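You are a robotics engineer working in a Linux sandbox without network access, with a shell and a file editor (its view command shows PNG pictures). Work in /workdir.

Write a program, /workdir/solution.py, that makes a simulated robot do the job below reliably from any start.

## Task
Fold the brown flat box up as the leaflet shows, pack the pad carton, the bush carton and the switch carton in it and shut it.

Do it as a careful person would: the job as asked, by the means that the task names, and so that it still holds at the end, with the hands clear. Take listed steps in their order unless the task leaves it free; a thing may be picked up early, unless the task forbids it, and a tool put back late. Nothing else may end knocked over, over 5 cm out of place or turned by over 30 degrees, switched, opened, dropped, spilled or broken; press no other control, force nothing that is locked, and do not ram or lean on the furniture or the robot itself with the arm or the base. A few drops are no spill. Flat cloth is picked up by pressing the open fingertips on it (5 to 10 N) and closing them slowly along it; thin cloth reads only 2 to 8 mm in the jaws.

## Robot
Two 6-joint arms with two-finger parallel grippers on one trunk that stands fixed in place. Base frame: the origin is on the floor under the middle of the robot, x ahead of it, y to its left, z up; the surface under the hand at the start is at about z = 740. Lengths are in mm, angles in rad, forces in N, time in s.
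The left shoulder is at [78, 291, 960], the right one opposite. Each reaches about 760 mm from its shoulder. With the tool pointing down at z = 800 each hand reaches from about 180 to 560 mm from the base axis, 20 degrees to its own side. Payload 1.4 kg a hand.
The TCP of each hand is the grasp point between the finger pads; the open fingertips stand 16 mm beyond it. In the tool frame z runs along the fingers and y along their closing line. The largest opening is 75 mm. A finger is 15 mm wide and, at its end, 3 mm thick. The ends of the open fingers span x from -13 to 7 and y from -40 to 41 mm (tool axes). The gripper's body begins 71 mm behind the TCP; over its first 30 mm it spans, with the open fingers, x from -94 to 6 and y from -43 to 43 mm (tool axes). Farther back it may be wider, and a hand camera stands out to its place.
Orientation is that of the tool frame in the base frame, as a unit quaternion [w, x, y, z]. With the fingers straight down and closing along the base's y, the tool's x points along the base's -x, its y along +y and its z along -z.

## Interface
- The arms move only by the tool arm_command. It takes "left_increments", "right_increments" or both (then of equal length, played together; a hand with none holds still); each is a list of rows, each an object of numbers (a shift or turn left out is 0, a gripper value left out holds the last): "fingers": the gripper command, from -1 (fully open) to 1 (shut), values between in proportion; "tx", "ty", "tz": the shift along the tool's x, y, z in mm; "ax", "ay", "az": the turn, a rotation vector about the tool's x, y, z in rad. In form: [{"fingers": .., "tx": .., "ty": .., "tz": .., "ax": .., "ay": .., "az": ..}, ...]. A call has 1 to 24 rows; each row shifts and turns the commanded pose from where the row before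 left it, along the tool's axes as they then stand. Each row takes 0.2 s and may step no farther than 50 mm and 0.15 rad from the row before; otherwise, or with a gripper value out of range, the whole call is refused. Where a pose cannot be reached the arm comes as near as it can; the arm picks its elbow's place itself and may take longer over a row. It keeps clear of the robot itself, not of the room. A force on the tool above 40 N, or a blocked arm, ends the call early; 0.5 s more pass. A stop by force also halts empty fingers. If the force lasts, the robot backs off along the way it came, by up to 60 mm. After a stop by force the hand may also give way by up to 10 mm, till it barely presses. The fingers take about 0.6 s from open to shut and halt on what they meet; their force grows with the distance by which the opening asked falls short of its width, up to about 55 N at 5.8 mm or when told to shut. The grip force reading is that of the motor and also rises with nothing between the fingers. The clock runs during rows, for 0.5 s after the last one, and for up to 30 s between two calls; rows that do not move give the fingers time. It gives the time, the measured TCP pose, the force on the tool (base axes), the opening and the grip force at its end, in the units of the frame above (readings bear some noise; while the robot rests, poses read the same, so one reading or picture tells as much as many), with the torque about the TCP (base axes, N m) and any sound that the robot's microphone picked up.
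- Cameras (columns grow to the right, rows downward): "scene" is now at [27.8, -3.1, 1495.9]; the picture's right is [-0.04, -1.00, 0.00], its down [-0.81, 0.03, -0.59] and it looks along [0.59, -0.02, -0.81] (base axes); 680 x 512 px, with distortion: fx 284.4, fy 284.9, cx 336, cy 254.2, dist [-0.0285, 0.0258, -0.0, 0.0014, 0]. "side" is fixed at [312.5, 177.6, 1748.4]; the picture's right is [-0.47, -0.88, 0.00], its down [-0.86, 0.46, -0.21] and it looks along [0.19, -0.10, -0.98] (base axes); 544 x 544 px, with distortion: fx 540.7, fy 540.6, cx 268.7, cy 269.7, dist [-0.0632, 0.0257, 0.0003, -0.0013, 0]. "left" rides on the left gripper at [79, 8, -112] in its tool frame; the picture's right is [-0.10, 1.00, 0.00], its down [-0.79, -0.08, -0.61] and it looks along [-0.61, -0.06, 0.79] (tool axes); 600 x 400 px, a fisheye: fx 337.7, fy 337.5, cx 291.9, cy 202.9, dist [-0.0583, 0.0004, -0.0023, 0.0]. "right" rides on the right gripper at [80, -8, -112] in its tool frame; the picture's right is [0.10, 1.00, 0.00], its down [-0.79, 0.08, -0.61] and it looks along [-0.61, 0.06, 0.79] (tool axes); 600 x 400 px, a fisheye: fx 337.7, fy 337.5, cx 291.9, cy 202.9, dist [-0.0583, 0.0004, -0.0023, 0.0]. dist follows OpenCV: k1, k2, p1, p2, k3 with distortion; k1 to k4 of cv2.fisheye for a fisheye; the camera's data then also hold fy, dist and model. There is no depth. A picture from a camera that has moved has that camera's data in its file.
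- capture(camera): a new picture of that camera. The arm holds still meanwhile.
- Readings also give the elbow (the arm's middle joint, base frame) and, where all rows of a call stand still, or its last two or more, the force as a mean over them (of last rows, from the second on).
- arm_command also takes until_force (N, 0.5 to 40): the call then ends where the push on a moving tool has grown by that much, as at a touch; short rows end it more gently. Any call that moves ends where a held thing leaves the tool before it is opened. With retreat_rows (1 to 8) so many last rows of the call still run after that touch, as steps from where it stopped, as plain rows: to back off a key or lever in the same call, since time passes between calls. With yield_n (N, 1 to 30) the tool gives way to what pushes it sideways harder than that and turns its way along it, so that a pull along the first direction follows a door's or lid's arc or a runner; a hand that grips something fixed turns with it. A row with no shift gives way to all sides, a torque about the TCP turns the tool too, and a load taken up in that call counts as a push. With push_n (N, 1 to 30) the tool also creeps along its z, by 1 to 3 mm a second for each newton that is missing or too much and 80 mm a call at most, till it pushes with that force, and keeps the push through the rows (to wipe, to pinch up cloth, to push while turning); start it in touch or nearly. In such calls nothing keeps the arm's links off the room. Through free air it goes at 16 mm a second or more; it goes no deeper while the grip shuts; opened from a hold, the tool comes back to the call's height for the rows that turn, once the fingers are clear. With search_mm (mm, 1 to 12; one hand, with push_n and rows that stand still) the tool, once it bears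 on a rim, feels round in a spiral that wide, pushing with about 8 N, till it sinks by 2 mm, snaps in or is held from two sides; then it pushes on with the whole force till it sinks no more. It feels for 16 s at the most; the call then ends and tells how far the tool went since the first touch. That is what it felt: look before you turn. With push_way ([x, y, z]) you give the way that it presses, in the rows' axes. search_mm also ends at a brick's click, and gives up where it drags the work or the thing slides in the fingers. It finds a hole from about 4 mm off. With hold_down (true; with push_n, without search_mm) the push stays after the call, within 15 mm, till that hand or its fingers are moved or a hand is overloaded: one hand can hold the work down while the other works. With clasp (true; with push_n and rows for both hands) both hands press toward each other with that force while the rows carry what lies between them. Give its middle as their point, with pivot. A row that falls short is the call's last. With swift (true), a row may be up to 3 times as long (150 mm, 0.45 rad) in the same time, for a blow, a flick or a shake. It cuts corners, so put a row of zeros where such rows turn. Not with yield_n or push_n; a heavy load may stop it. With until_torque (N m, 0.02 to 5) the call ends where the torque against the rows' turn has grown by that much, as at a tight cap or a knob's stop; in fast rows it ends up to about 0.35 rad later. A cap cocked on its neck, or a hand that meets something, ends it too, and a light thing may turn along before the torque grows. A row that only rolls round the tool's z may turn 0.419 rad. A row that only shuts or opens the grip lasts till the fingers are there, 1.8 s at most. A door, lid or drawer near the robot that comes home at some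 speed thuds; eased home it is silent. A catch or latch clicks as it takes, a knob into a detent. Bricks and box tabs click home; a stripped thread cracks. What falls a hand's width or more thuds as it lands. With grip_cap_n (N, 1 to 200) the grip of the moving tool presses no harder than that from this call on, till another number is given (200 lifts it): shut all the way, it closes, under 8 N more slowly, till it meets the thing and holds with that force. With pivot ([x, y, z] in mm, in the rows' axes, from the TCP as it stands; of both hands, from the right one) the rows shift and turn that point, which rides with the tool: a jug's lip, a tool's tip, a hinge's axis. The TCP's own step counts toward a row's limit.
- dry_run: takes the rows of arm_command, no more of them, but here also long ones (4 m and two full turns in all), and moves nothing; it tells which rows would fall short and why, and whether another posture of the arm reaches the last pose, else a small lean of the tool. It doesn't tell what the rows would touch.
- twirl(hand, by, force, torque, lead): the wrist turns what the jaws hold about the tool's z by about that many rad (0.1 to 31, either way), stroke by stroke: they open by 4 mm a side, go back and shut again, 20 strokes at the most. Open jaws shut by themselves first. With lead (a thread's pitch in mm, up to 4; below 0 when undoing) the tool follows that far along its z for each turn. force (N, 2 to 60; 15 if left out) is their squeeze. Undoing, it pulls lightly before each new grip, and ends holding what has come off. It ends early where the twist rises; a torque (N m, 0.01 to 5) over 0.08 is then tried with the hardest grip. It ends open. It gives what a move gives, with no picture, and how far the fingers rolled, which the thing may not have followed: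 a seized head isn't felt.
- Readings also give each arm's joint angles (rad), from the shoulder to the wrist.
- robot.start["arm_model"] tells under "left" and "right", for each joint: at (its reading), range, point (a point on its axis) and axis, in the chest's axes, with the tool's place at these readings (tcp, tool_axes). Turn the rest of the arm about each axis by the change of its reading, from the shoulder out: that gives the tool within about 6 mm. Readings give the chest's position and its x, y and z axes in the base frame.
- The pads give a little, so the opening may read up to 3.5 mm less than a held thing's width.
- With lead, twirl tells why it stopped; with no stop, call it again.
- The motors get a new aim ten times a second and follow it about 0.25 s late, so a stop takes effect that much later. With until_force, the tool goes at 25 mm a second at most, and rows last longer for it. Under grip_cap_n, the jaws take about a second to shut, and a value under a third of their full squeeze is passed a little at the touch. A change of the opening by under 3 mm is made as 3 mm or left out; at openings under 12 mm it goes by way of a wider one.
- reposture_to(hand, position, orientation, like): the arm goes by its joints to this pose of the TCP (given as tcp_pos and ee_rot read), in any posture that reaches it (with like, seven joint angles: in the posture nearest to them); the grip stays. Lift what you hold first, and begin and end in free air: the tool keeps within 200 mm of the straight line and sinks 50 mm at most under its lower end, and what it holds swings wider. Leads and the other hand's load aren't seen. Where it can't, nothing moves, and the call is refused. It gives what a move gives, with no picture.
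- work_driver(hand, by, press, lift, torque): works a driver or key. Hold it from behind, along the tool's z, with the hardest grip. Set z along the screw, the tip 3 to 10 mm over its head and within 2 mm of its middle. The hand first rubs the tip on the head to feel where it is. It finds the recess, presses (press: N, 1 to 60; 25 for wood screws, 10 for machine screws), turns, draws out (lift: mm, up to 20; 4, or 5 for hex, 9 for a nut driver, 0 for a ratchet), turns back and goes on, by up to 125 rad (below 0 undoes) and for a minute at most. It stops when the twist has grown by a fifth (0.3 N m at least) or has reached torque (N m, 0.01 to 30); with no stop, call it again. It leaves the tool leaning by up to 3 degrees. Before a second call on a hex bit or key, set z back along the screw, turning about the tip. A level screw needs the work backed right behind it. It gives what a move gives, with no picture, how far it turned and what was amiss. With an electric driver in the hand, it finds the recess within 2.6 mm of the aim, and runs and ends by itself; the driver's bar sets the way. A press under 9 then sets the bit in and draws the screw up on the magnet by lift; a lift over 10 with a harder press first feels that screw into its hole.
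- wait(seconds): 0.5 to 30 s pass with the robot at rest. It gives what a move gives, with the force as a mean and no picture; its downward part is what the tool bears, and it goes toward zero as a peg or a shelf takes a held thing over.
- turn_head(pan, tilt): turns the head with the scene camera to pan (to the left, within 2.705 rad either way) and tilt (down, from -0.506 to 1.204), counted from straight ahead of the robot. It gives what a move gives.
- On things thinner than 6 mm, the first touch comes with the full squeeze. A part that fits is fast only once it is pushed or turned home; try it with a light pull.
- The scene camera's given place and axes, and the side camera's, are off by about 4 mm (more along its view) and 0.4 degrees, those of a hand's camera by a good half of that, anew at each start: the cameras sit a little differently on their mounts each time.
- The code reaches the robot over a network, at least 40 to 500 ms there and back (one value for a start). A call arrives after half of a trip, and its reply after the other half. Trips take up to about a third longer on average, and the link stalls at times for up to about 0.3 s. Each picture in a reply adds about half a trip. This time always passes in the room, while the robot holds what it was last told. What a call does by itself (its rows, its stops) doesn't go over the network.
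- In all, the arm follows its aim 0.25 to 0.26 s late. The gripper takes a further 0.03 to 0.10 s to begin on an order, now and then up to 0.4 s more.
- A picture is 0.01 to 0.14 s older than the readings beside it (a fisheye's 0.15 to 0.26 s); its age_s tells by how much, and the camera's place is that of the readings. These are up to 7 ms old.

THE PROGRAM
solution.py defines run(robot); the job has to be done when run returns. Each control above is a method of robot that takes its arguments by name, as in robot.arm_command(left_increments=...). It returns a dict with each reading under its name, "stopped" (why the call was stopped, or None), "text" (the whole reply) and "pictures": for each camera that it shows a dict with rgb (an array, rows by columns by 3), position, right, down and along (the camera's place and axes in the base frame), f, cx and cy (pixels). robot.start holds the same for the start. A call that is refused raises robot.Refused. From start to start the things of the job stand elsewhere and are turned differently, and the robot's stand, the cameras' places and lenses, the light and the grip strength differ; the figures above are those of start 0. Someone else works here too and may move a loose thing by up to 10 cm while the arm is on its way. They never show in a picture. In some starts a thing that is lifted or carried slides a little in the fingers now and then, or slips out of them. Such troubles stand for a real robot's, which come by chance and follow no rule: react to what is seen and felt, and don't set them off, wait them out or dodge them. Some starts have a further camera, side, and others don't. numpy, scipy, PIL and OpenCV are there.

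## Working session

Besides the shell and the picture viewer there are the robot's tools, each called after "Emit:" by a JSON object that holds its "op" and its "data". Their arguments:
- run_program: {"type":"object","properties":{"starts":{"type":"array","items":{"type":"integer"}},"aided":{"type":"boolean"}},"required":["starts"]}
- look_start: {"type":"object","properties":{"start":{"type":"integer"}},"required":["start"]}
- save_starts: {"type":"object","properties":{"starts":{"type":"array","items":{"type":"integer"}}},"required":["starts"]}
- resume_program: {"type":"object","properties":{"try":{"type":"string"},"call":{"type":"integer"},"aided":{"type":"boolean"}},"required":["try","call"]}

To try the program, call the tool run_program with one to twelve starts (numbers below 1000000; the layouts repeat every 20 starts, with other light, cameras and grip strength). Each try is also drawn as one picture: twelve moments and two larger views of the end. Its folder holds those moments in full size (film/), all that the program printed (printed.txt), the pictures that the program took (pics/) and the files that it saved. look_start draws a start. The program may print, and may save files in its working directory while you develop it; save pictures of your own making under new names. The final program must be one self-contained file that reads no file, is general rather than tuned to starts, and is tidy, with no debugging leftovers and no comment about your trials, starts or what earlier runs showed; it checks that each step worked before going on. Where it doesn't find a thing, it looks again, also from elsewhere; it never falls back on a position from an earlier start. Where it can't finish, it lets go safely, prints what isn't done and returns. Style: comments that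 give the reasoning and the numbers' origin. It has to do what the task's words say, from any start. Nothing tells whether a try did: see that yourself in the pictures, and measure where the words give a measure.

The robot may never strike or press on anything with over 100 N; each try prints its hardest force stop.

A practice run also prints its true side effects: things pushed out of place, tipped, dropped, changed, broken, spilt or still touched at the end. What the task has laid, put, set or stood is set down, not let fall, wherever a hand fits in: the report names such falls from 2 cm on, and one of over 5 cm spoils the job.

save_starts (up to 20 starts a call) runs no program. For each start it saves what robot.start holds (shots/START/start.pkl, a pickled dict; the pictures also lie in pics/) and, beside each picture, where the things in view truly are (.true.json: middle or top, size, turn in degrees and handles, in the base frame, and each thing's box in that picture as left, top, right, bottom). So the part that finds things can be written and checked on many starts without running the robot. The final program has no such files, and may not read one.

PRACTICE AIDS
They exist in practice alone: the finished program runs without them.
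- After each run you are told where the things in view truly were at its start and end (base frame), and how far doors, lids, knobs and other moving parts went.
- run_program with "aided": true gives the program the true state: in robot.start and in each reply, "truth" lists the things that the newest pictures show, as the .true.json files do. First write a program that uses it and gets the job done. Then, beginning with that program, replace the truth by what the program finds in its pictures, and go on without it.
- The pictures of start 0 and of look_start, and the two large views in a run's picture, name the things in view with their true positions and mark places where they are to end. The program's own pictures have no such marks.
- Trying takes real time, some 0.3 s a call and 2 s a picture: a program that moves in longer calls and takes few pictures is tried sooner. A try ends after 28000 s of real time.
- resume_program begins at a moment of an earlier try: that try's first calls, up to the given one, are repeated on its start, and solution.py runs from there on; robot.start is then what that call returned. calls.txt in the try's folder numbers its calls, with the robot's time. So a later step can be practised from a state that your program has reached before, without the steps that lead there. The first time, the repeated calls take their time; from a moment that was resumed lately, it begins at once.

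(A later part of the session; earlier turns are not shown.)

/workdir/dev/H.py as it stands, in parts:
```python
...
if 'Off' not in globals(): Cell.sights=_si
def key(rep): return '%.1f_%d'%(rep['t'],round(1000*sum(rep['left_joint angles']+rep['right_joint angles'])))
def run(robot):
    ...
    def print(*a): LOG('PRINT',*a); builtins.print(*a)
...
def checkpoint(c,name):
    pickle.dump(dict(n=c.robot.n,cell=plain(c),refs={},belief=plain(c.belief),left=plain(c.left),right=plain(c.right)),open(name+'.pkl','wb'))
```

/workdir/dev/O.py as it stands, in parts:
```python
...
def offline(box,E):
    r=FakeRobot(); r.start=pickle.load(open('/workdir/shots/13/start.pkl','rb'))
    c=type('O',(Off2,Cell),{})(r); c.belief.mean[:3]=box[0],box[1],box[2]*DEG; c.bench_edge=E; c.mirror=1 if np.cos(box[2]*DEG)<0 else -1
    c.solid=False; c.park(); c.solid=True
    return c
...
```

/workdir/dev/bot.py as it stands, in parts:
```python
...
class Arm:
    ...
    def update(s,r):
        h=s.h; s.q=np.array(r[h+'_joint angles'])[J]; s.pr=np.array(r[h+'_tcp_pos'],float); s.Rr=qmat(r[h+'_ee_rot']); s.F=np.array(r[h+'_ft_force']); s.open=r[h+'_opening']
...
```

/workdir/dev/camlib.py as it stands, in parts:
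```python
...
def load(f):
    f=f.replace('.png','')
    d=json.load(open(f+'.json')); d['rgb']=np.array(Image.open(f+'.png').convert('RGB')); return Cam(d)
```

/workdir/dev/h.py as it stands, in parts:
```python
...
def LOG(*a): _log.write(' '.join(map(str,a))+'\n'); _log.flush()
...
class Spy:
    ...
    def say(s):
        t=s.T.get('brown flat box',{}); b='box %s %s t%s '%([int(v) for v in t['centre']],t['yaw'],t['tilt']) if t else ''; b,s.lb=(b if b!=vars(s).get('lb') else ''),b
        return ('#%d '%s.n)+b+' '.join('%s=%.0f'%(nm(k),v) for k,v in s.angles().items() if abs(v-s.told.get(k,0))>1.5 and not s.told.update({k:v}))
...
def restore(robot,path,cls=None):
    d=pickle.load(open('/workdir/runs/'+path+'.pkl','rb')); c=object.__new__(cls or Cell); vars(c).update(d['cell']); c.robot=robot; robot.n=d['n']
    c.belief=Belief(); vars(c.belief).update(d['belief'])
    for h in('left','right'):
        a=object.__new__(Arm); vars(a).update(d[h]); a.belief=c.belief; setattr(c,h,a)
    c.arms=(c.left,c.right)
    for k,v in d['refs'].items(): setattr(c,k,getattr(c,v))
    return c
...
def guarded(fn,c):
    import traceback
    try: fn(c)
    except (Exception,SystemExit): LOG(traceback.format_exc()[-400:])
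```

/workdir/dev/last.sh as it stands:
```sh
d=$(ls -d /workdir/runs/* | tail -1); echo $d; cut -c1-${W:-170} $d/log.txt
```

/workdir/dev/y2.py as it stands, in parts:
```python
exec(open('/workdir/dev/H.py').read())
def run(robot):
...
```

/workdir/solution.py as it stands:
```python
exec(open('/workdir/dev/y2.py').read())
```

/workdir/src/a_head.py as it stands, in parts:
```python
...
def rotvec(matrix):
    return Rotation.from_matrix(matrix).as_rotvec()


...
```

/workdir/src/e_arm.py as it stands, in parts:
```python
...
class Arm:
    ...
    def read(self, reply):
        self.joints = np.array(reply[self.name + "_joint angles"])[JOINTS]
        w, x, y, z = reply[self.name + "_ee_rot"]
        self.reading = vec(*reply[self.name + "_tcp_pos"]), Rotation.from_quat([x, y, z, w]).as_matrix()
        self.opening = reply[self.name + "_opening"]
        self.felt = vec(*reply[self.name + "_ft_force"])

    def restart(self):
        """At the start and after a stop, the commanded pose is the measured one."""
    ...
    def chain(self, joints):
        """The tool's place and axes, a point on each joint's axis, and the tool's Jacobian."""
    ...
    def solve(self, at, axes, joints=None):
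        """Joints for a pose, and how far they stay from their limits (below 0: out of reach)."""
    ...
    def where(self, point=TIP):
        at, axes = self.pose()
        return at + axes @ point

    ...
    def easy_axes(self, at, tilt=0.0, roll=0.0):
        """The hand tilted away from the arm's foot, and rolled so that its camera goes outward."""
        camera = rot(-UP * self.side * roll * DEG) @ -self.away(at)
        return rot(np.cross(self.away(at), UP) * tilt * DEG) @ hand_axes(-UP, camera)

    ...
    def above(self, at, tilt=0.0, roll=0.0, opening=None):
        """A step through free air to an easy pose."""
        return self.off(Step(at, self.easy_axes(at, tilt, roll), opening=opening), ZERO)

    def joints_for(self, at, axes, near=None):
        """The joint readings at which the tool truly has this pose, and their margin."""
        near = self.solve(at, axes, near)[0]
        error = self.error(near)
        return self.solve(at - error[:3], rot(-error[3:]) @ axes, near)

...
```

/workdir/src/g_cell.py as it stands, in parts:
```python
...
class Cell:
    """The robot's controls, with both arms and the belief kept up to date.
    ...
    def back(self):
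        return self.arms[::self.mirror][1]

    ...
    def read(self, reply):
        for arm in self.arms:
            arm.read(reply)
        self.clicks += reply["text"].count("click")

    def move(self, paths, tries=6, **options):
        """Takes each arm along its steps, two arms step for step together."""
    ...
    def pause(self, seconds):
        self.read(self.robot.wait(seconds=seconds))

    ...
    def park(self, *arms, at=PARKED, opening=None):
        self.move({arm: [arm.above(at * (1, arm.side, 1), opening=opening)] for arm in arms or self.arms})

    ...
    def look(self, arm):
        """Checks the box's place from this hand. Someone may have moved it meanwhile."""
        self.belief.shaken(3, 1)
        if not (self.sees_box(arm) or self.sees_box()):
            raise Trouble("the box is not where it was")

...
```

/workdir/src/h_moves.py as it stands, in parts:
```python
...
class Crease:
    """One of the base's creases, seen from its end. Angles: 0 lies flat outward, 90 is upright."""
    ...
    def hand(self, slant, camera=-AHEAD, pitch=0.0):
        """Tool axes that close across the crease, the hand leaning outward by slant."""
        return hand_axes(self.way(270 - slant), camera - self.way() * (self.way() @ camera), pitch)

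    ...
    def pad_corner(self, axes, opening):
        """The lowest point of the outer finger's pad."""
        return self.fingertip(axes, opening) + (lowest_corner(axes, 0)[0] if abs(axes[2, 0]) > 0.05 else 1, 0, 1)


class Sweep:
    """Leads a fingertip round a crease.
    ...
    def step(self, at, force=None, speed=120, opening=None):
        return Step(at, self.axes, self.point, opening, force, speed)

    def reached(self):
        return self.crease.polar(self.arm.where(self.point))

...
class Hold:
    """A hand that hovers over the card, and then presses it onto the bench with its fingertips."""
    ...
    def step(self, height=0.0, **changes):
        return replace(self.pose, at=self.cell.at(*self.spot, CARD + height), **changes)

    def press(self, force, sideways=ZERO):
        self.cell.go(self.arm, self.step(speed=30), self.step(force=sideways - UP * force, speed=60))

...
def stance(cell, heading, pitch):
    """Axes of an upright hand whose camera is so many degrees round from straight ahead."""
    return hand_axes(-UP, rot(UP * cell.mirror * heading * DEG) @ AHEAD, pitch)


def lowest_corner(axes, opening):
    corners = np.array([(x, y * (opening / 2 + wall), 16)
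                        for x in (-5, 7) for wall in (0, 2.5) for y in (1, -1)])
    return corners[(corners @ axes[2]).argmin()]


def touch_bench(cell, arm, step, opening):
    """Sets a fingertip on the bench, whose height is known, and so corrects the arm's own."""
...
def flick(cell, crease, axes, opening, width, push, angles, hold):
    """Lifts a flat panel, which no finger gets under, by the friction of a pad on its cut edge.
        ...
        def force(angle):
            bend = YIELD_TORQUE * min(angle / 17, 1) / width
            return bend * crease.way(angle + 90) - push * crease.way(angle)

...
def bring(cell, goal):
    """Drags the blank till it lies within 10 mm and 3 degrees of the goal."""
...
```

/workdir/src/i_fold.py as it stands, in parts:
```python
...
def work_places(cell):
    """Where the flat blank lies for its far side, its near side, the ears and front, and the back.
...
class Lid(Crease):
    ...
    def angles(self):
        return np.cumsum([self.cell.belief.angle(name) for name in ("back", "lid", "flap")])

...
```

Emit:
{"op": "run_program", "data": {"starts": [8], "aided": true}}

```text
start 8: the program ran to its end; ended at 136 s after 157 calls; force stops 0; side effects: kit box right side is still touched; picture: runs/091_start8/film.png
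truly, at the start (base frame, mm): brown flat box middle [375.0, -43.0, 741.0], turned 166.0 degrees; pad carton middle [607.0, 274.0, 748.0], turned -127.0 degrees; brown flat box inside top [374.0, -45.0, 743.0], turned 166.0 degrees; bush carton middle [419.0, -402.0, 750.0], turned -11.0 degrees; switch carton middle [446.0, -513.0, 751.0], turned 72.0 degrees; brown flat box right front ear middle [275.0, 82.0, 741.0], turned to -0.0 degrees (shut 90.0, open 0.0); brown flat box right side middle [251.0, -13.0, 741.0], turned to 0.0 degrees (shut 90.0, open 0.0); brown flat box lid middle [330.0, -227.0, 741.0], turned to -0.0 degrees (shut 90.0, open 0.0); brown flat box lid flap middle [309.0, -312.0, 741.0], turned to 0.0 degrees (shut 90.0, open 0.0); brown flat box front wall middle [398.0, 51.0, 741.0], turned to -0.0 degrees (shut 90.0, open 0.0); brown flat box wall top middle [405.0, 79.0, 741.0], turned to -0.0 degrees (shut 90.0, open 0.0); brown flat box right lid wing middle [216.0, -202.0, 741.0], turned to 0.0 degrees (shut 90.0, open 0.0); brown flat box inner wall middle [411.0, 107.0, 741.0], turned to -0.0 degrees (shut 90.0, open 0.0); brown flat box right back ear middle [228.0, -107.0, 741.0], turned to 0.0 degrees (shut 90.0, open 0.0); brown flat box back wall middle [352.0, -138.0, 741.0], turned to -0.0 degrees (shut 90.0, open 0.0); brown flat box left lid wing middle [442.0, -258.0, 741.0], turned to 0.0 degrees (shut 90.0, open 0.0)
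truly, at the end (base frame, mm): brown flat box middle [374.0, -43.0, 742.0], turned 166.0 degrees; pad carton middle [607.0, 274.0, 748.0], turned -127.0 degrees; brown flat box inside top [373.0, -45.0, 743.0], turned 166.0 degrees; bush carton middle [419.0, -402.0, 750.0], turned -11.0 degrees; switch carton middle [446.0, -513.0, 751.0], turned 72.0 degrees; brown flat box right side middle [250.0, -13.0, 741.0], turned to -0.0 degrees (shut 90.0, open 0.0); brown flat box right front ear middle [273.0, 81.0, 742.0], turned to 0.1 degrees (shut 90.0, open 0.0); brown flat box front wall middle [396.0, 52.0, 742.0], turned to 0.0 degrees (shut 90.0, open 0.0); brown flat box right back ear middle [228.0, -107.0, 741.0], turned to 0.0 degrees (shut 90.0, open 0.0); brown flat box wall top middle [403.0, 80.0, 742.0], turned to -0.0 degrees (shut 90.0, open 0.0); brown flat box inner wall middle [410.0, 107.0, 742.0], turned to -0.0 degrees (shut 90.0, open 0.0); brown flat box back wall middle [351.0, -138.0, 742.0], turned to 0.0 degrees (shut 90.0, open 0.0); brown flat box right lid wing middle [216.0, -203.0, 741.0], turned to 0.0 degrees (shut 90.0, open 0.0); brown flat box left side middle [497.0, -73.0, 742.0], turned to -0.0 degrees (shut 90.0, open 0.0); brown flat box left front ear middle [520.0, 22.0, 742.0], turned to 0.0 degrees (shut 90.0, open 0.0); brown flat box lid flap middle [309.0, -312.0, 742.0], turned to -0.0 degrees (shut 90.0, open 0.0)
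truly, parts that move: brown flat box right front ear turns from 90 (shut) to 0 (open) degrees: -0 at the start, -0 to 0.1 on the way, 0.1 at the end; brown flat box right side turns from 90 (shut) to 0 (open) degrees: 0 at the start, 0 to 0 on the way, -0 at the end; brown flat box lid turns from 90 (shut) to 0 (open) degrees: -0 at the start, -0 to -0 on the way, -0 at the end; brown flat box lid flap turns from 90 (shut) to 0 (open) degrees: 0 at the start, 0 to 0 on the way, -0 at the end; brown flat box front wall turns from 90 (shut) to 0 (open) degrees: -0 at the start, -0 to -0 on the way, 0 at the end; brown flat box wall top turns from 90 (shut) to 0 (open) degrees: -0 at the start, -0 to -0 on the way, -0 at the end; brown flat box right lid wing turns from 90 (shut) to 0 (open) degrees: 0 at the start, 0 to 0 on the way, 0 at the end; brown flat box inner wall turns from 90 (shut) to 0 (open) degrees: -0 at the start, -0 to -0 on the way, -0 at the end
```

```bash
cd /workdir && sh dev/last.sh | grep -v "  !"
```

```text
/workdir/runs/091_start8
stop 0.5 24.5 stopped in row 1 (left hand): the arm was blocked  
  before dp 156.8 [-129.   50.  -74.] da 0.488 dq [ -5 147  95 241 -46  26] F 26 
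  at     dp 174.2 [-142.   53.  -87.] da 0.541 dq [ -5 170 103 263 -59  33] F 9
stop 2.5 21.5 stopped in row 1 (left hand): the arm was blocked  
  before dp 127.7 [-102.   38.  -67.] da 0.392 dq [  3 125  72 195 -40  24] F 25 
  at     dp 155.9 [-126.   43.  -82.] da 0.481 dq [  4 153  88 235 -60  30] F 9
none 0.5 dp 97.5 [-18.  84. -46.] da 0.322 dq [-37 112  56 108 167 -37] F 31
none 2.5 dp 97.6 [-17.  84. -46.] da 0.324 dq [-35 110  56 107 174 -39] F 29
stop 0.5 21.0 out of reach 
  before dp 150.1 [-69. 126. -45.] da 0.515 dq [-25 112  99 288 122   2] F 25 
  at     dp 153.7 [-71. 129. -45.] da 0.528 dq [-26 115 100 298 125   2] F 26
Traceback (most recent call last):
  File "<string>", line 52, in guarded
  File "<string>", line 21, in body
  File "/workdir/src/g_cell.py", line 82, in go
    self.move({arm: steps}, **options)
    ~~~~~~~~~^^^^^^^^^^^^^^^^^^^^^^^^^
  File "/workdir/src/g_cell.py", line 75, in move
    raise Trouble(reply["stopped"] or "out of reach")
<run_path>.Trouble: out of reach
```

```bash
cd /workdir && cat > dev/y3.py <<'E'
exec(open('/workdir/dev/H.py').read())
def run(robot):
    global CELL
    spy=Spy(robot); spy.pics=0; CELL=c=cell=restore(spy,'089_start8/ck5'); guarded(body,c)
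def body(cell):
    c=cell; bring(c,work_places(c)['near']); c.park(); checkpoint(c,'placed')
    Cell.move=_move; a=arm=c.front; sx=1; name=('side',sx); D=[]
    hold=Hold(c,c.back,(-40*sx,47),stance(c,95,16),50)
    crease=Crease(c,101.5*sx,15,(sx,0)); width=50.9; out=crease.way(); rng=np.random.default_rng(0)
    axes=crease.hand(6,c.way(0,-1),-30); corner,point=lowest_corner(axes,50),crease.pad_corner(axes,50); step=Sweep(c,arm,crease,axes,point).step
    def edge(b=0.,h=0.): return crease.at(width+b,0)+UP*((point-corner)@axes[2]+h)
    for k in range(14):
        c.go(arm,arm.off(step(edge(6),opening=50),UP*30),step(edge(6,12)))
        if k%5==0: c.look(arm)
        touch_bench(c,arm,step(edge(5)),50)
        if not c.back.force.any(): hold.press(17)
        push=(4,8)[k%2]; sw=Sweep(c,arm,crease,axes,point,1)
        try:
            c.go(arm,step(edge(),-out*4-UP*3,20),step(edge(0,-2),-out*4-UP*5,20),step(edge(),-out*push-UP*2,20))
            for ang in(2,2,2,4.5,4.5,4.5,6,6,8,8):
                d=dict(k=k,ang=ang,c0=a.command,r0=a.reading,q0=a.joints,cq0=a.commanded_joints,F=a.felt,stop=0,true=c.robot.angles().get(name)); D.append(d)
                rs=a.restart
                def restart(): d.update(c1=a.command,cq1=a.commanded_joints,stop=1); rs()
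                a.restart=restart
                try: sw.to(ang,crease.at(width,ang),YIELD_TORQUE*ang/17/width*crease.way(ang+90)-push*crease.way(ang),(.8,(.4,0)[k%4>1]))
                finally: del a.restart
                d.update(c1=a.command,cq1=a.commanded_joints,r1=a.reading,rad=sw.reached())
                if sw.reached()[0]<40: break
        except Trouble as e: pass
        c.go(arm,step(a.where(point)+out*2),step(a.where(point)+UP*25))
    pickle.dump(D,open('D.pkl','wb'))
E
echo "exec(open('/workdir/dev/y3.py').read())" > solution.py
```

```text
(no output)
```

Emit:
{"op": "resume_program", "data": {"try": "089_start8", "call": 96, "aided": true}}

```text
start 8: the program ran to its end; ended at 308 s after 110 calls; force stops 0; side effects: kit box is still touched; picture: runs/092_start8/film.png
truly, at the start (base frame, mm): brown flat box middle [375.0, -43.0, 741.0], turned 166.0 degrees; pad carton middle [607.0, 274.0, 748.0], turned -127.0 degrees; brown flat box inside top [374.0, -45.0, 743.0], turned 166.0 degrees; bush carton middle [419.0, -402.0, 750.0], turned -11.0 degrees; switch carton middle [446.0, -513.0, 751.0], turned 72.0 degrees; brown flat box right front ear middle [275.0, 82.0, 741.0], turned to -0.0 degrees (shut 90.0, open 0.0); brown flat box right side middle [251.0, -13.0, 741.0], turned to 0.0 degrees (shut 90.0, open 0.0); brown flat box lid middle [330.0, -227.0, 741.0], turned to -0.0 degrees (shut 90.0, open 0.0); brown flat box lid flap middle [309.0, -312.0, 741.0], turned to 0.0 degrees (shut 90.0, open 0.0); brown flat box front wall middle [398.0, 51.0, 741.0], turned to -0.0 degrees (shut 90.0, open 0.0); brown flat box wall top middle [405.0, 79.0, 741.0], turned to -0.0 degrees (shut 90.0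, open 0.0); brown flat box right lid wing middle [216.0, -202.0, 741.0], turned to 0.0 degrees (shut 90.0, open 0.0); brown flat box inner wall middle [411.0, 107.0, 741.0], turned to -0.0 degrees (shut 90.0, open 0.0); brown flat box right back ear middle [228.0, -107.0, 741.0], turned to 0.0 degrees (shut 90.0, open 0.0); brown flat box back wall middle [352.0, -138.0, 741.0], turned to -0.0 degrees (shut 90.0, open 0.0); brown flat box left lid wing middle [442.0, -258.0, 741.0], turned to 0.0 degrees (shut 90.0, open 0.0)
truly, at the end (base frame, mm): brown flat box middle [410.0, 34.0, 741.0], turned -179.0 degrees; pad carton middle [607.0, 274.0, 748.0], turned -127.0 degrees; brown flat box inside top [410.0, 32.0, 743.0], turned -179.0 degrees; bush carton middle [419.0, -402.0, 750.0], turned -11.0 degrees; switch carton middle [446.0, -513.0, 751.0], turned 72.0 degrees; brown flat box back wall middle [411.0, -63.0, 741.0], turned to 0.2 degrees (shut 90.0, open 0.0); brown flat box left side middle [509.0, 35.0, 767.0], turned to 95.0 degrees (shut 90.0, open 0.0); brown flat box left back ear middle [530.0, -53.0, 768.0], turned to -43.2 degrees (shut 90.0, open 0.0); brown flat box right side middle [282.0, 32.0, 742.0], turned to 0.0 degrees (shut 90.0, open 0.0); brown flat box right back ear middle [284.0, -64.0, 742.0], turned to 0.3 degrees (shut 90.0, open 0.0); brown flat box lid middle [412.0, -155.0, 742.0], turned to -0.1 degrees (shut 90.0, open 0.0); brown flat box front wall middle [408.0, 131.0, 742.0], turned to 0.2 degrees (shut 90.0, open 0.0); brown flat box left front ear middle [528.0, 125.0, 769.0], turned to -43.2 degrees (shut 90.0, open 0.0); brown flat box right front ear middle [281.0, 130.0, 742.0], turned to 0.0 degrees (shut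 90.0, open 0.0); brown flat box left lid wing middle [528.0, -157.0, 742.0], turned to 0.1 degrees (shut 90.0, open 0.0); brown flat box wall top middle [408.0, 160.0, 742.0], turned to -0.1 degrees (shut 90.0, open 0.0)
truly, parts that move: brown flat box right front ear turns from 90 (shut) to 0 (open) degrees: -0 at the start, -0 to -0 on the way, 0 at the end; brown flat box right side turns from 90 (shut) to 0 (open) degrees: 0 at the start, -0.1 to 10.3 on the way, 0 at the end; brown flat box lid turns from 90 (shut) to 0 (open) degrees: -0 at the start, -0.1 to -0 on the way, -0.1 at the end; brown flat box lid flap turns from 90 (shut) to 0 (open) degrees: 0 at the start, 0 to 0 on the way, -0 at the end; brown flat box front wall turns from 90 (shut) to 0 (open) degrees: -0 at the start, -0 to 0.2 on the way, 0.2 at the end; brown flat box wall top turns from 90 (shut) to 0 (open) degrees: -0 at the start, -0.1 to -0 on the way, -0.1 at the end; brown flat box right lid wing turns from 90 (shut) to 0 (open) degrees: 0 at the start, 0 to 0 on the way, 0 at the end; brown flat box inner wall turns from 90 (shut) to 0 (open) degrees: -0 at the start, -0 to 0.1 on the way, 0.1 at the end
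```

```bash
cd /workdir && d=$(ls -d runs/* | tail -1); grep -v "fit\|drag" $d/log.txt | cut -c1-80 | tail; cat > /tmp/a.py <<E
import pickle,numpy as np
from scipy.spatial.transform import Rotation as R
np.set_printoptions(suppress=True,precision=0,linewidth=200)
D=pickle.load(open('$d/D.pkl','rb'))
for i,d in enumerate(D):
    last=i+1==len(D) or D[i+1]['k']!=d['k']
    if last or (i+2<len(D) and D[i+1]['stop']):
        e=d['c1'][0]-d['r0'][0]
        print(d['k'],d['ang'],'STOP' if d['stop'] else 'ok','|e| %.0f'%np.linalg.norm(e),e,'inc',d['c1'][0]-d['c0'][0],'dq',(d['cq1']-d['q0'])*1000,'F',d['F'],np.array(d.get('rad',0)))
E
python3 /tmp/a.py
```

```text
body:6 f e[2,-1,0] o0 F[-1,0,-1] b e[-1,0,2] o0 F[1,-1,-1] #106 
   ! 123 stopped in row 1 (left hand): the arm was blocked (hand on something ou
   ! 144 stopped in row 1 (left hand): the arm was blocked (hand on something ou
   ! 155 stopped in row 1 (left hand): the arm was blocked (hand on something ou
   ! 163 stopped in row 1 (left hand): the arm was blocked (hand on something ou
0 4.5 ok |e| 71 [ 42. -40.  42.] inc [ 5. -8.  7.] dq [  -6.  -34.  -43. -153.   25.  -12.] F [-4.  2. -1.] [30. 62.]
1 2 ok |e| 75 [ 60. -22.  39.] inc [ 4. -6. 11.] dq [ -30.  -30.  -45. -137.  107.  -42.] F [-8.  2. -0.] [49. -1.]
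1 2 STOP |e| 85 [ 64. -30.  46.] inc [ 5. -9.  8.] dq [ -27.  -33.  -47. -177.  100.  -37.] F [-8. -1. -2.] 0
2 8 ok |e| 56 [ 38. -25.  31.] inc [-0.  0. -0.] dq [ -15.  -28.  -36. -106.   40.  -15.] F [-5.  1. -4.] [46.  8.]
3 2 ok |e| 73 [ 58. -23.  39.] inc [ 4. -6. 11.] dq [ -30.  -27.  -49. -130.   96.  -31.] F [-10.   2.   0.] [47. -2.]
3 2 STOP |e| 81 [ 62. -28.  44.] inc [ 4. -5.  6.] dq [ -30.  -31.  -46. -164.   93.  -31.] F [-9.  2. -2.] 0
4 4.5 ok |e| 68 [ 40. -37.  41.] inc [ 5. -7.  7.] dq [ -11.  -36.  -47. -130.   18.   -6.] F [-5.  3. -3.] [46.  2.]
4 4.5 STOP |e| 73 [ 41. -41.  44.] inc [ 2. -4.  4.] dq [ -10.  -37.  -50. -142.   13.   -6.] F [-5.  2. -3.] 0
5 2 ok |e| 73 [ 59. -20.  38.] inc [ 4. -6. 10.] dq [ -30.  -30.  -48. -122.  111.  -37.] F [-9. -0.  0.] [48. -0.]
5 2 STOP |e| 81 [ 63. -27.  44.] inc [ 4. -7.  7.] dq [ -29.  -29.  -52. -157.  105.  -36.] F [-9.  1. -3.] 0
6 2 ok |e| 15 [-1. -8. 13.] inc [ 4. -7. 11.] dq [ -4. -34. -12.  26. -41.  11.] F [ 0. -2. -2.] [16. 65.]
7 2 ok |e| 16 [ 2. -8. 13.] inc [ 4. -6. 10.] dq [ -4. -29. -20.  29. -30.   9.] F [ 1.  0. -2.] [ 31. 132.]
8 2 ok |e| 17 [  0. -10.  14.] inc [ 4. -7. 11.] dq [ -2. -32. -21.  31. -38.  15.] F [-1.  0. -2.] [15. 56.]
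9 2 ok |e| 15 [ 1. -6. 13.] inc [ 4. -6. 10.] dq [ -6. -35. -15.  31. -32.  10.] F [ 1. -2. -2.] [ 31. 132.]
10 2 ok |e| 18 [ -1. -12.  13.] inc [ 4. -7. 11.] dq [  5. -27. -23.  27. -38.  17.] F [ 1. -0. -2.] [16. 65.]
11 2 ok |e| 14 [ 3. -9. 11.] inc [ 4. -6. 10.] dq [ -3. -17. -21.  15. -25.  11.] F [ 1. -0. -1.] [ 31. 128.]
12 2 ok |e| 17 [ -1. -11.  13.] inc [ 4. -7. 11.] dq [  3. -29. -17.  17. -37.  21.] F [-0.  1. -2.] [15. 68.]
13 2 ok |e| 15 [ 3. -8. 12.] inc [ 4. -6. 10.] dq [ -5. -22. -22.  21. -27.  10.] F [-0. -0. -2.] [ 30. 128.]
```

```bash
cd /workdir && cat > /tmp/a.py <<'E'
exec(open('/workdir/dev/O.py').read())
c=offline((409,30,180),235); a=c.left
D=pickle.load(open('/workdir/runs/092_start8/D.pkl','rb')); rows=[]
for d in D:
    e=np.linalg.norm(d['c1'][0]-d['r0'][0]); J=a.chain(d['q0'])[3]
    if e>50: rows.append((e,np.linalg.norm(d['c0'][0]-d['r0'][0]),np.linalg.norm(d['F']),np.linalg.norm(np.linalg.solve(J.T,(d['cq0']-d['q0'])*STIFFNESS*1000)[:3]),np.abs(d['cq1']-d['q0']).max()*1000,np.linalg.norm(rotvec(d['c1'][1].T@d['r0'][1]))*1000,d['stop']))
rows=np.array(sorted(rows)); print(rows[-14:].round(1))
for name,sx,x in(('near',1,385),('near',1,455),('far',-1,335),('far',-1,360)):
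  c.belief.mean[0]=x
  for pitch in(-30,-20,-10,0,10):
    cr=Crease(c,101.5*sx,15 if sx>0 else -25,(sx,0)); axes=cr.hand(6,c.way(0,-1),pitch); pt=cr.pad_corner(axes,50); q,m=a.joints_for(cr.at(51,0)-axes@pt,axes); J=a.chain(q)[3]
    L=lambda F: np.linalg.norm(J[:3]@(1.1*J.T@np.r_[F,np.cross(axes@pt,F)]/1000/STIFFNESS))
    print(name,x,pitch,'m %.2f'%m,'up %.1f in %.1f'%(L(UP),L(-cr.way())),'excess',[round(L(F)-4.5*np.linalg.norm(F)) for F in(-cr.way()*4+UP*3,-cr.way()*7+UP*3,-cr.way()*8-UP*2)])
E
python3 /tmp/a.py
```

```text
[[ 57.2  54.    6.7   7.3 108.4 181.7   0. ]
 [ 57.6  55.    7.5   6.5 101.3 184.2   0. ]
 [ 59.2  54.2   7.3   7.1  91.7 180.3   0. ]
 [ 59.3  53.4   3.3   7.6 127.6 195.1   0. ]
 [ 62.3  58.2   6.4   6.4 114.1 196.8   0. ]
 [ 68.4  57.7   6.4   9.2 130.  214.    0. ]
 [ 71.5  60.3   4.8   6.7 153.4 234.2   0. ]
 [ 72.9  67.3   5.8   8.9 142.  229.9   1. ]
 [ 73.1  63.1  10.5  10.8 130.1 240.1   0. ]
 [ 73.5  64.    9.2  10.  122.2 244.7   0. ]
 [ 74.6  64.8   8.9   8.9 137.1 253.4   0. ]
 [ 80.5  72.3   9.4   9.2 164.2 272.6   1. ]
 [ 81.4  72.2   9.3  11.2 156.9 274.4   1. ]
 [ 84.7  73.3   8.    8.5 177.2 288.7   1. ]]
near 385 -30 m 0.66 up 4.9 in 8.2 excess [22, 35, 22]
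near 385 -20 m 0.82 up 3.8 in 7.7 excess [18, 29, 19]
near 385 -10 m 1.01 up 2.7 in 7.2 excess [12, 22, 17]
near 385 0 m 0.99 up 2.2 in 6.7 excess [8, 16, 14]
near 385 10 m 0.77 up 2.4 in 6.2 excess [5, 11, 12]
near 455 -30 m 0.88 up 5.1 in 9.3 excess [28, 43, 30]
near 455 -20 m 1.04 up 4.2 in 8.8 excess [23, 38, 27]
near 455 -10 m 1.11 up 3.3 in 8.2 excess [18, 30, 24]
near 455 0 m 0.91 up 2.8 in 7.5 excess [13, 24, 20]
near 455 10 m 0.69 up 2.9 in 6.9 excess [9, 18, 16]
far 335 -30 m 0.85 up 5.7 in 9.9 excess [7, 24, 51]
far 335 -20 m 0.69 up 5.1 in 9.7 excess [7, 24, 48]
far 335 -10 m 0.51 up 4.6 in 9.1 excess [7, 22, 42]
far 335 0 m 0.30 up 4.4 in 8.3 excess [6, 18, 35]
far 335 10 m -1.00 up 4.5 in 7.5 excess [5, 14, 27]
far 360 -30 m 0.74 up 5.9 in 9.8 excess [7, 23, 50]
far 360 -20 m 0.58 up 5.4 in 9.6 excess [7, 23, 47]
far 360 -10 m 0.37 up 4.9 in 9.0 excess [7, 21, 41]
far 360 0 m -1.00 up 4.6 in 8.1 excess [6, 17, 33]
far 360 10 m -1.00 up 4.5 in 7.3 excess [5, 13, 25]
```

```bash
cd /workdir && awk '/^== 7/,0' runs/089_start13/log.txt | grep -v "sights\|back_off" | cut -c1-150 | head -40; echo; awk '/^== 8/,0' runs/089_start19/log.txt | grep -v "drag" | cut -c1-130 | awk '{print} /PRINT/{exit}'
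```

```text
== 7 fold in the back ears call 257 t 464.5 real 781
fold_ears:92 b e[4,0,13] o74 F[2,-1,-1] #258 
__init__:85 f e[-10,1,7] o70 F[0,-1,2] #259 
press:91 f e[-5,-1,1] o70 F[0,0,14] #260 box [376, 1, 742] 179.0 t0 front=0
roll_over:198 b e[4,4,-1] o63 F[0,1,1] #261 
   fit p262 88 dbox [1.2 2.2] 0.4 s-:97/92 e+-:88/93 e--:88/95
roll_over:201 b e[6,9,-1] o18 F[0,-1,1] #263 e++=-1
roll_over:202 b e[4,7,0] o2 F[0,1,0] #264 box [371, 0, 742] 178.0 t0 e++=15
roll_over:203 b e[3,-6,4] o2 F[-1,-2,3] #266 box [371, 0, 744] 178.0 t2 front=2 e++=167
roll_over:206 b e[4,6,-3] o30 F[0,1,-1] #268 box [371, 0, 742] 178.0 t0 front=0 e++=93
   fit p269 112 dbox [-1.8  0.3] 0.7 s-:97/92 e++:88/93 e+-:88/93 e--:88/95
roll_over:198 b e[3,1,-1] o48 F[5,3,0] #270 e-+=-43
   fit p271 108 dbox [ 2.3 -0.7] 0.6 s-:97/92 e+-:88/93 e--:88/95
roll_over:201 b e[3,5,0] o16 F[-1,-2,0] #272 e-+=-36
roll_over:202 b e[3,4,0] o2 F[-1,-1,0] #273 box [366, -2, 742] 176.0 t1 front=-2 e-+=-45
roll_over:203 b e[26,9,4] o2 F[1,2,4] #275 box [353, -4, 742] 172.0 t0 front=0 e-+=158
roll_over:206 b e[6,2,-4] o30 F[0,1,-2] #277 box [355, -4, 742] 173.0 t0 e-+=86
   fit p278 0 dbox [18.3  3.3] 5.6 s-:97/92 e++:88/93 e+-:88/93 e--:88/95
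   fit p279 0 dbox [18.3  3.3] 5.6 s-:97/92 e++:88/93 e+-:88/93 e--:88/95
PRINT fold in the back ears: the box is not where it was
   fit p284 182 dbox [3.8 1.9] 0.3 e++:88/93 e+-:88/93
   scan {'e++': (0, 93.0)}
   scan {'e-+': (72, 86.3)}
drag:247 f e[-5,3,8] o0 F[3,-2,2] b e[4,5,7] o0 F[0,1,1] #291 
   fit p292 0 dbox [3.8 2. ] 0.3 s-:97/92 e+-:88/93 e--:88/95
   fit p293 174 dbox [1.5 1.2] 0.1 s-:97/92 e+-:88/93 e--:88/95
drag:251 f e[-6,4,1] o0 F[0,0,7] b e[5,6,2] o0 F[0,-1,5] #294 
drag:259 f e[0,1,2] o0 F[-3,2,7] b e[-1,3,1] o0 F[6,1,7] #295 box [363, -4, 742] 177.0 t0 
drag:269 f e[-2,2,6] o0 F[1,0,-1] b e[5,2,5] o0 F[-1,0,-1] #296 
   fit p297 83 dbox [-1.8  1.1] 0.7 s-:97/92 e+-:88/93 e--:88/95
   fit p298 109 dbox [-1.7  2. ] 0.8 s-:97/92 e+-:88/93 e--:88/95
fold_ears:92 b e[4,0,11] o0 F[0,0,-2] #299 
__init__:85 f e[-11,1,9] o70 F[0,0,0] #301 
press:91 f e[-4,-4,1] o70 F[0,-1,15] #302 box [362, -4, 742] 177.0 t0 
roll_over:198 b e[6,4,-2] o55 F[-1,1,1] #303 
   fit p304 0 dbox [-0.7  2. ] 0.8 s-:97/92 e++:1/93 e+-:88/93 e--:88/95
   fit p305 101 dbox [-0.3  1.5] 0.7 s-:97/92 e++:1/93 e+-:88/93 e--:88/95
roll_over:201 b e[6,10,-2] o16 F[1,-1,1] #306 
roll_over:202 b e[6,10,-2] o0 F[1,0,2] #307 
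PRINT fold in the back ears: the right hand shut on nothing

== 8 roll the front wall over call 250 t 520.7 real 899
   fit p252 114 dbox [-0.4  1. ] -0.6 e+-:88/92 e--:88/92
   fit p256 120 dbox [0.6 3. ] -0.1 e+-:88/92 e--:88/92
   fit p257 134 dbox [0.2 3. ] -0.1 e+-:88/92 e--:88/92
__init__:85 b e[2,0,2] o0 F[2,2,1] #258 
flick:157 f e[2,1,2] o40 F[0,1,1] #259 
   fit p260 34 dbox [1.3 2.4] -0.3 e+-:88/92 e-+:89/91 e--:88/92
touch_bench:111 f e[4,1,2] o40 F[2,-1,6] #261 
press:91 b e[2,-2,0] o0 F[0,0,20] #262 box [369, 2, 741] -179.0 t0 
lift:138 f e[3,2,1] o40 F[2,-4,-1] #263 
lift:142 f e[3,2,-1] o40 F[0,-5,-3] #264 
lift:142 f e[4,2,1] o40 F[1,-6,-2] #265 front=3 top=1
lift:150 f e[5,1,-1] o40 F[-3,2,-2] #266 front=1
flick:164 f e[2,0,2] o40 F[-1,-1,5] #267 
lift:138 f e[2,2,1] o40 F[0,-6,-1] #268 
lift:142 f e[2,2,1] o40 F[-1,-6,-2] #269 front=5 inner=2
lift:142 f e[2,3,-1] o40 F[0,-5,-2] #270 front=10 top=6 inner=5
lift:142 f e[3,3,-2] o40 F[1,-4,-1] #271 front=15 top=10 inner=9
lift:142 f e[3,3,-2] o40 F[1,-4,0] #272 front=23
lift:142 f e[3,2,-4] o40 F[1,-5,-1] #273 front=29
lift:142 f e[3,2,-2] o40 F[1,-4,0] #274 front=38
lift:142 f e[3,0,-5] o40 F[1,-4,1] #275 front=44
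lift:150 f e[5,0,1] o40 F[-1,1,0] #276 front=18 top=1 inner=1
roll_front:130 f e[1,1,1] o4 F[1,0,1] #277 
roll_front:131 f e[0,0,1] o4 F[2,-2,0] #278 front=74 top=7 inner=6
roll_front:134 f e[-1,3,3] o4 F[-1,-1,0] #279 front=89
roll_front:134 f e[-1,5,5] o44 F[-2,-3,3] #280 front=91 top=13 inner=11
roll_front:134 f e[-1,5,8] o47 F[1,-2,6] #281 top=26 inner=14
roll_front:134 f e[-3,8,7] o44 F[0,1,6] #282 top=50
roll_front:134 f e[-2,2,-2] o38 F[-2,0,7] #283 front=83 top=93 inner=12
roll_front:136 f e[0,2,-3] o45 F[-2,-2,4] #284 front=91 inner=8
roll_front:136 f e[0,2,-2] o41 F[-1,-2,3] #285 top=98 inner=14
roll_front:136 f e[0,-1,-1] o31 F[2,-7,6] #286 box [369, 1, 741] -179.0 t0 inner=31
roll_front:136 b e[3,0,-2] o0 F[0,-2,20] #288 box [369, 2, 741] -179.0 t0 inner=34
roll_front:136 f e[1,2,-1] o33 F[0,-7,7] #289 
roll_front:136 f e[1,2,-1] o33 F[0,-7,7] #289 
roll_front:136 b e[4,-1,-1] o0 F[0,0,20] #291 box [367, 3, 741] -179.0 t0 inner=44 e--=90
roll_front:136 f e[2,1,0] o30 F[3,-9,3] #292 
roll_front:136 f e[2,1,0] o30 F[3,-9,3] #292 
roll_front:138 f e[1,2,1] o30 F[3,-8,1] #293 inner=52
roll_front:138 f e[1,3,2] o31 F[3,-6,1] #294 inner=57
roll_front:138 b e[5,-1,-1] o0 F[-2,-1,20] #296 box [367, 2, 741] -179.0 t0 top=84 inner=77
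roll_front:138 f e[0,4,4] o26 F[1,-5,4] #297 inner=75 e--=92
roll_front:138 f e[0,4,4] o26 F[1,-5,4] #297 
roll_front:138 b e[3,-3,0] o0 F[0,-1,19] #299 box [367, 1, 741] -180.0 t0 top=76 inner=91
roll_front:138 f e[-1,6,6] o21 F[-1,-4,2] #300 
roll_front:138 f e[-1,6,6] o21 F[-1,-4,2] #300 
roll_front:138 b e[3,-1,-1] o0 F[-1,-1,20] #302 box [367, 1, 742] -180.0 t0 top=69 inner=110 e+-=91
roll_front:138 f e[-1,5,5] o14 F[-2,-1,4] #303 box [367, 1, 741] -180.0 t0 
roll_front:138 f e[-1,5,5] o14 F[-2,-1,4] #303 
roll_front:138 b e[3,-2,0] o0 F[0,-2,19] #305 box [368, 2, 743] -180.0 t1 inner=103 e--=90
roll_front:138 f e[-2,5,7] o14 F[-1,-5,8] #306 box [368, 1, 741] -180.0 t0 
roll_front:138 f e[-2,5,7] o14 F[-1,-5,8] #306 
roll_front:138 f e[-1,3,6] o11 F[0,-5,9] #307 inner=106
roll_front:138 f e[0,4,-4] o15 F[2,-6,5] #308 top=72 inner=98
roll_front:138 f e[-1,3,-5] o17 F[0,-4,4] #309 top=70
roll_front:139 f e[2,-2,-8] o30 F[-1,1,-1] #310 front=52 top=56 inner=61 e--=88
leave:94 b e[5,3,-8] o0 F[-2,-2,-1] #311 box [368, -1, 741] -180.0 t0 
fold_front:157 b e[5,2,8] o0 F[0,-2,-1] #312 
__init__:173 f e[2,-1,-5] o40 F[5,-2,-1] #313 
   fit p314 0 dbox [2.3 5.3] 0.7 front:90/52 top:90/56 inner:90/61
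   fit p315 123 dbox [0.5 4.4] 0.2 front:90/52 top:90/56 inner:90/61
__init__:175 f e[0,1,29] o40 F[0,-2,14] #316 top=51 inner=71 e+-=93 e--=92
__init__:176 f e[-2,14,29] o0 F[0,1,13] #317 box [369, 3, 741] -179.0 t0 front=54 e+-=100 e--=98
PRINT roll the front wall over: the left hand shut on nothing
```

```bash
cd /workdir && grep -n "top=\|click" runs/069_start13/log.txt | tail -8 | cut -c1-150; grep -n "top=\|click" runs/075_start13/log.txt | head -12 | cut -c1-150; python3 - <<'E'
def sub(p,a,b,n=1):
    s=open(p).read(); assert s.count(a)>=1,(p,a); open(p,'w').write(s.replace(a,b) if n==0 else s.replace(a,b,n))
sub('src/e_arm.py','''        self.felt = vec(*reply[self.name + "_ft_force"])
''','''        self.felt = vec(*reply[self.name + "_ft_force"])
        self.felt_torque = vec(*reply[self.name + "_wrist_torque"])
''')
E
cat > dev/y4.py <<'E'
exec(open('/workdir/dev/H.py').read())
D=[]
_rd=Cell.read
def rd(c,rep):
    _rd(c,rep)
    for a in c.arms: D.append(dict(n=c.robot.n,arm=a.name,stop=rep['stopped'],cq=a.commanded_joints,q=a.joints,cmd=a.command,read=a.reading,w=np.r_[a.felt,a.felt_torque],J=a.chain(a.joints)[3],force=a.force,heading=a.heading,wait=getattr(c,'w',0)))
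    pickle.dump(D,open('D.pkl','wb'))
Cell.read=rd
def run(robot):
    global CELL
    spy=Spy(robot); spy.pics=0; CELL=c=cell=restore(spy,'089_start19/ck8'); guarded(body,c)
def body(cell):
    c=cell; a=c.left; Cell.move=_move; rng=np.random.default_rng(0)
    LOG(c.robot.dry_run(left_increments=[dict(tz=10)])['text'][:400]); LOG(c.robot.dry_run(left_increments=[dict(tx=-900)])['text'][:500])
    def wander(n):
        for k in range(n):
            c.move({a:[a.above(vec(rng.uniform(280,450),a.side*rng.uniform(150,350),rng.uniform(870,950)),rng.uniform(-5,25),rng.uniform(-40,40))] for a in c.arms})
            c.w=1; c.pause(.5); c.w=0
    wander(8)
    for a in c.arms:
        x,y,z,w=Rotation.from_matrix(a.command[1]).as_quat()
        r=c.robot.reposture_to(hand=a.name,position=a.command[0].tolist(),orientation=[w,x,y,z],like=c.robot.last[a.name+'_joint angles']); c.read(r); LOG(r['text'][:150],r['t'])
    wander(8); c.park()
    arm,crease=c.front,Crease(c,0,-71.5,(0,-1))
    bring(c,work_places(c)['front'])
    hold=Hold(c,c.back,(0,30),c.back.easy_axes(c.at(0,30),22,-62),0)
    start=flick(c,crease,crease.hand(6),40,105.5,4,(6,14,24,32,40,48,55),hold)-3
    checkpoint(c,'flicked'); LOG('flicked',c.robot.n,start,c.robot.say())
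E
echo "exec(open('/workdir/dev/y4.py').read())" > solution.py
```

```text
5:   [ 2. 24.] lag [ 1.7 -2.8  0.7] x [0. 0.] op 38.6 F [5. 5.] #199 front=90 top=98 inner=17
10:   [ 2. 52.] lag [ 2.2 -1.1 -1.8] x [0. 0.] op 28.3 F [3. 3.] #206 top=93 inner=66 e+-=92 e--=92
11:   [ 2. 52.] lag [ 2.6 -0.9 -3.4] x [0. 0.] op 22.7 F [ 7. -0.] #207 box [368, 3, 742] 180.0 t1 top=78 inner=87
12:   [ 2. 52.] lag [ 2.8 -0.4 -3.1] x [0. 0.] op 17.1 F [ 5. -0.] #208 box [369, 3, 742] 180.0 t0 top=69 inner=104
13:   [ 2. 52.] lag [ 2.4 -0.3 -4.5] x [0. 0.] op 9.5 F [12.  6.] #211 box [369, 3, 743] 179.0 t2 top=76 back=2 e+-=90 e--=90
14:   ! 212 heard: click, click
15:   [ 2. 52.] lag [ 1.4  0.2 -0.2] x [0. 0.] op 9.5 F [1. 7.] #212 box [370, 2, 741] 179.0 t0 top=80 inner=101 back=0
17:   [ 2. 52.] lag [1.  0.1 7.9] x [0. 0.] op 16.2 F [5. 3.] #214 top=81
1:   at [-0.1 -2.3 -0.3] op 2.2 F [ 2. -0.  0.] #236 box [383, 8, 779] -165.0 t32 front=90 top=80 inner=101 lid=-2 flap=5 s-=90 e+-=90 e-+=90 e--=90
2:   ! 237 heard: click, click
7:(137, 243) belief [386.   99.1 159.6] front=90 top=81 inner=99 back=36 lid=32 s+=91 e++=92 e+-=90 s-=90 e-+=90 e--=90 #251 box [388, 98, 742] 159.0 
17:(121, 209) belief [397.3   0.  198.6] front=90 top=82 inner=99 back=34 lid=32 s+=91 w+=84 e++=92 e+-=90 s-=90 w-=81 e-+=90 e--=90 #267 box [395, -1
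22:(153, 237) belief [397.1  -0.2 198.4] front=90 top=82 inner=99 back=24 lid=24 flap=69 s+=91 w+=84 e++=92 e+-=90 s-=90 w-=82 e-+=90 e--=90 #278 back
```

Emit:
{"op": "resume_program", "data": {"try": "089_start19", "call": 250, "aided": true}}

```text
start 19: the program ran to its end; ended at 620 s after 63 calls; force stops 0; side effects: kit box is still touched; picture: runs/093_start19/film.png
truly, at the start (base frame, mm): brown flat box middle [362.0, 166.0, 741.0], turned 152.0 degrees; pad carton middle [419.0, 461.0, 748.0], turned -111.0 degrees; brown flat box inside top [361.0, 165.0, 743.0], turned 152.0 degrees; bush carton middle [380.0, -187.0, 750.0], turned 165.0 degrees; switch carton middle [464.0, -70.0, 751.0], turned -70.0 degrees; brown flat box lid middle [273.0, -1.0, 741.0], turned to -0.0 degrees (shut 90.0, open 0.0); brown flat box lid flap middle [232.0, -78.0, 741.0], turned to 0.0 degrees (shut 90.0, open 0.0); brown flat box left lid wing middle [374.0, -58.0, 741.0], turned to 0.0 degrees (shut 90.0, open 0.0); brown flat box back wall middle [316.0, 80.0, 741.0], turned to -0.0 degrees (shut 90.0, open 0.0); brown flat box right lid wing middle [169.0, 51.0, 741.0], turned to 0.0 degrees (shut 90.0, open 0.0); brown flat box left back ear middle [429.0, 21.0, 741.0], turned to 0.0 degrees (shut 90.0, open 0.0); brown flat box front wall middle [408.0, 252.0, 741.0], turned to -0.0 degrees (shut 90.0, open 0.0); brown flat box right side middle [250.0, 226.0, 741.0], turned to 0.0 degrees (shut 90.0, open 0.0); brown flat box right back ear middle [204.0, 140.0, 741.0], turned to 0.0 degrees (shut 90.0, open 0.0); brown flat box right front ear middle [296.0, 312.0, 741.0], turned to -0.0 degrees (shut 90.0, open 0.0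); brown flat box wall top middle [421.0, 277.0, 741.0], turned to -0.0 degrees (shut 90.0, open 0.0)
truly, at the end (base frame, mm): brown flat box middle [369.0, 1.0, 741.0], turned -179.0 degrees; pad carton middle [419.0, 461.0, 748.0], turned -111.0 degrees; brown flat box inside top [369.0, 0.0, 743.0], turned -179.0 degrees; bush carton middle [421.0, -391.0, 750.0], turned 164.0 degrees; switch carton middle [317.0, -390.0, 751.0], turned -72.0 degrees; brown flat box inner wall middle [367.0, 151.0, 769.0], turned to 1.3 degrees (shut 90.0, open 0.0); brown flat box wall top middle [368.0, 124.0, 759.0], turned to 1.3 degrees (shut 90.0, open 0.0); brown flat box back wall middle [371.0, -96.0, 741.0], turned to 0.1 degrees (shut 90.0, open 0.0); brown flat box left back ear middle [444.0, -65.0, 768.0], turned to 91.4 degrees (shut 90.0, open 0.0); brown flat box front wall middle [368.0, 97.0, 750.0], turned to 18.8 degrees (shut 90.0, open 0.0); brown flat box right back ear middle [297.0, -68.0, 767.0], turned to 89.9 degrees (shut 90.0, open 0.0); brown flat box left side middle [471.0, 3.0, 767.0], turned to 88.6 degrees (shut 90.0, open 0.0); brown flat box right side middle [267.0, 0.0, 767.0], turned to 88.9 degrees (shut 90.0, open 0.0); brown flat box right front ear middle [296.0, 67.0, 768.0], turned to 92.3 degrees (shut 90.0, open 0.0); brown flat box left front ear middle [441.0, 70.0, 768.0], turned to 91.5 degrees (shut 90.0, open 0.0); brown flat box lid middle [372.0, -188.0, 742.0], turned to -0.1 degrees (shut 90.0, open 0.0)
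truly, parts that move: brown flat box lid turns from 90 (shut) to 0 (open) degrees: -0 at the start, -0.1 to 0.7 on the way, -0.1 at the end; brown flat box lid flap turns from 90 (shut) to 0 (open) degrees: 0 at the start, -0.1 to 0.1 on the way, -0 at the end; brown flat box left lid wing turns from 90 (shut) to 0 (open) degrees: 0 at the start, 0 to 0.2 on the way, 0.2 at the end; brown flat box back wall turns from 90 (shut) to 0 (open) degrees: -0 at the start, -1 to 2 on the way, 0.1 at the end; brown flat box right lid wing turns from 90 (shut) to 0 (open) degrees: 0 at the start, 0 to 0.2 on the way, 0.2 at the end; brown flat box left back ear turns from 90 (shut) to 0 (open) degrees: 0 at the start, -31.7 to 154.9 on the way, 91.4 at the end; brown flat box front wall turns from 90 (shut) to 0 (open) degrees: -0 at the start, -7 to 45.4 on the way, 18.8 at the end; brown flat box right side turns from 90 (shut) to 0 (open) degrees: 0 at the start, 0 to 151.5 on the way, 88.9 at the end
```

```bash
cd /workdir && d=$(ls -d runs/* | tail -1); grep -v "fit\|drag" $d/log.txt | cut -c1-400 | tail -20; cat > /tmp/a.py <<E
import pickle,numpy as np
np.set_printoptions(suppress=True,precision=1,linewidth=200)
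D=pickle.load(open('$d/D.pkl','rb')); K=np.array([70,75,75,10,10,10.])
for arm in('left','right'):
  S=[d for d in D if d['arm']==arm]
  for name,part in(('before',S[:16]),('after',S[18:34])):
    for w in(0,1):
        P=[d for d in part if d['wait']==w]
        lag=np.array([d['cq']-d['q'] for d in P])*1000
        est=np.array([-d['J'].T@np.r_[d['w'][:3]/1000,d['w'][3:]]/K for d in P])*1000
        fr=np.array([d['heading']*[4,9,9,9,5,7] for d in P])
        print(arm,name,w,'lag-fric',(lag-fr).mean(0),(lag-fr).std(0),'lag-est',(lag-est).mean(0),(lag-est).std(0))
E
python3 /tmp/a.py
```

```text
every row is in reach
left hand would fall short: row 1 (row 1: joint 4 at its end (1 is at the shoulder); short by 761.0 mm and 0.0 rad; no clear posture reaches the last pose from here)
t: 549.0
left_tcp_pos: [381.1, 336.4, 922.7]
left_ee_rot: [0.214, -0.071, 0.974, 0.003]
left_ft_force: [-1.5, -0.7, -0.7]
left_wrist_torque: [-0.02, - 549.0
t: 549.9
left_tcp_pos: [381.1, 336.4, 922.8]
left_ee_rot: [0.214, -0.071, 0.974, 0.003]
left_ft_force: [-0.8, -0.5, -0.8]
left_wrist_torque: [0.01, 0. 549.9
flicked 313 18.229999999999997 #313 box [369, 1, 741] -179.0 t0 front=19 s+=89 s-=89 e++=90 e+-=92 e-+=91 e--=92
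left before 0 lag-fric [-0.2  4.3  1.8 -7.3  1.3 -3.3] [1.7 6.4 8.8 4.7 3.2 1.9] lag-est [ 2.8  9.3  2.9 19.6 -1.8  1.7] [ 4.5 13.6  9.3 62.4  8.7  7.4]
left before 1 lag-fric [-0.2  4.3  2.1 -7.2  1.  -3.5] [1.7 6.4 8.9 4.8 3.1 1.9] lag-est [ 1.8  8.8  3.3 23.7  2.5 -0.5] [ 3.6 14.6 10.  46.4  7.8  6.4]
left after 0 lag-fric [-0.   1.3 -3.6  0.5  0.7  1.1] [2.4 6.  6.3 6.2 2.4 4.1] lag-est [ 1.5  5.  -1.3 20.9 -2.5  1.5] [ 3.2 15.   7.8 49.7  4.5  7.3]
left after 1 lag-fric [ 0.5  1.6 -3.8  0.5  0.7  0.9] [2.8 5.8 6.3 6.2 2.4 4. ] lag-est [ 1.   5.8 -1.  22.2 -0.7  1.9] [ 2.5 14.5  8.4 43.4  5.6  6.5]
right before 0 lag-fric [-1.2  5.8 -7.9  2.2 -0.  -3.9] [2.2 4.7 6.6 5.1 2.8 4.3] lag-est [-2.8  6.2 -3.4 21.1  4.1 -3.5] [ 4.2 14.9  5.6 72.1 10.6  9.8]
right before 1 lag-fric [-1.   5.8 -8.6  2.5 -0.  -4.2] [2.2 4.7 6.2 4.9 2.7 4. ] lag-est [-1.4  4.9 -7.8  3.1  0.2 -4.6] [ 4.  13.   7.2 53.   4.3  9.2]
right after 0 lag-fric [ 0.4 -1.9  2.2 -4.3  0.8  0.2] [3.4 4.5 5.  3.4 2.7 3.4] lag-est [ 0.3  0.7  6.6 14.5 -2.1  2.1] [ 4.8 16.9  7.  69.9  5.5  9.3]
right after 1 lag-fric [ 0.4 -1.9  2.4 -4.1  1.   0.5] [3.4 4.1 4.8 3.2 1.9 2.9] lag-est [ 0.2 -0.6  3.4 -2.  -0.   1. ] [ 4.4 15.8  4.9 49.3 13.3  7. ]
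```

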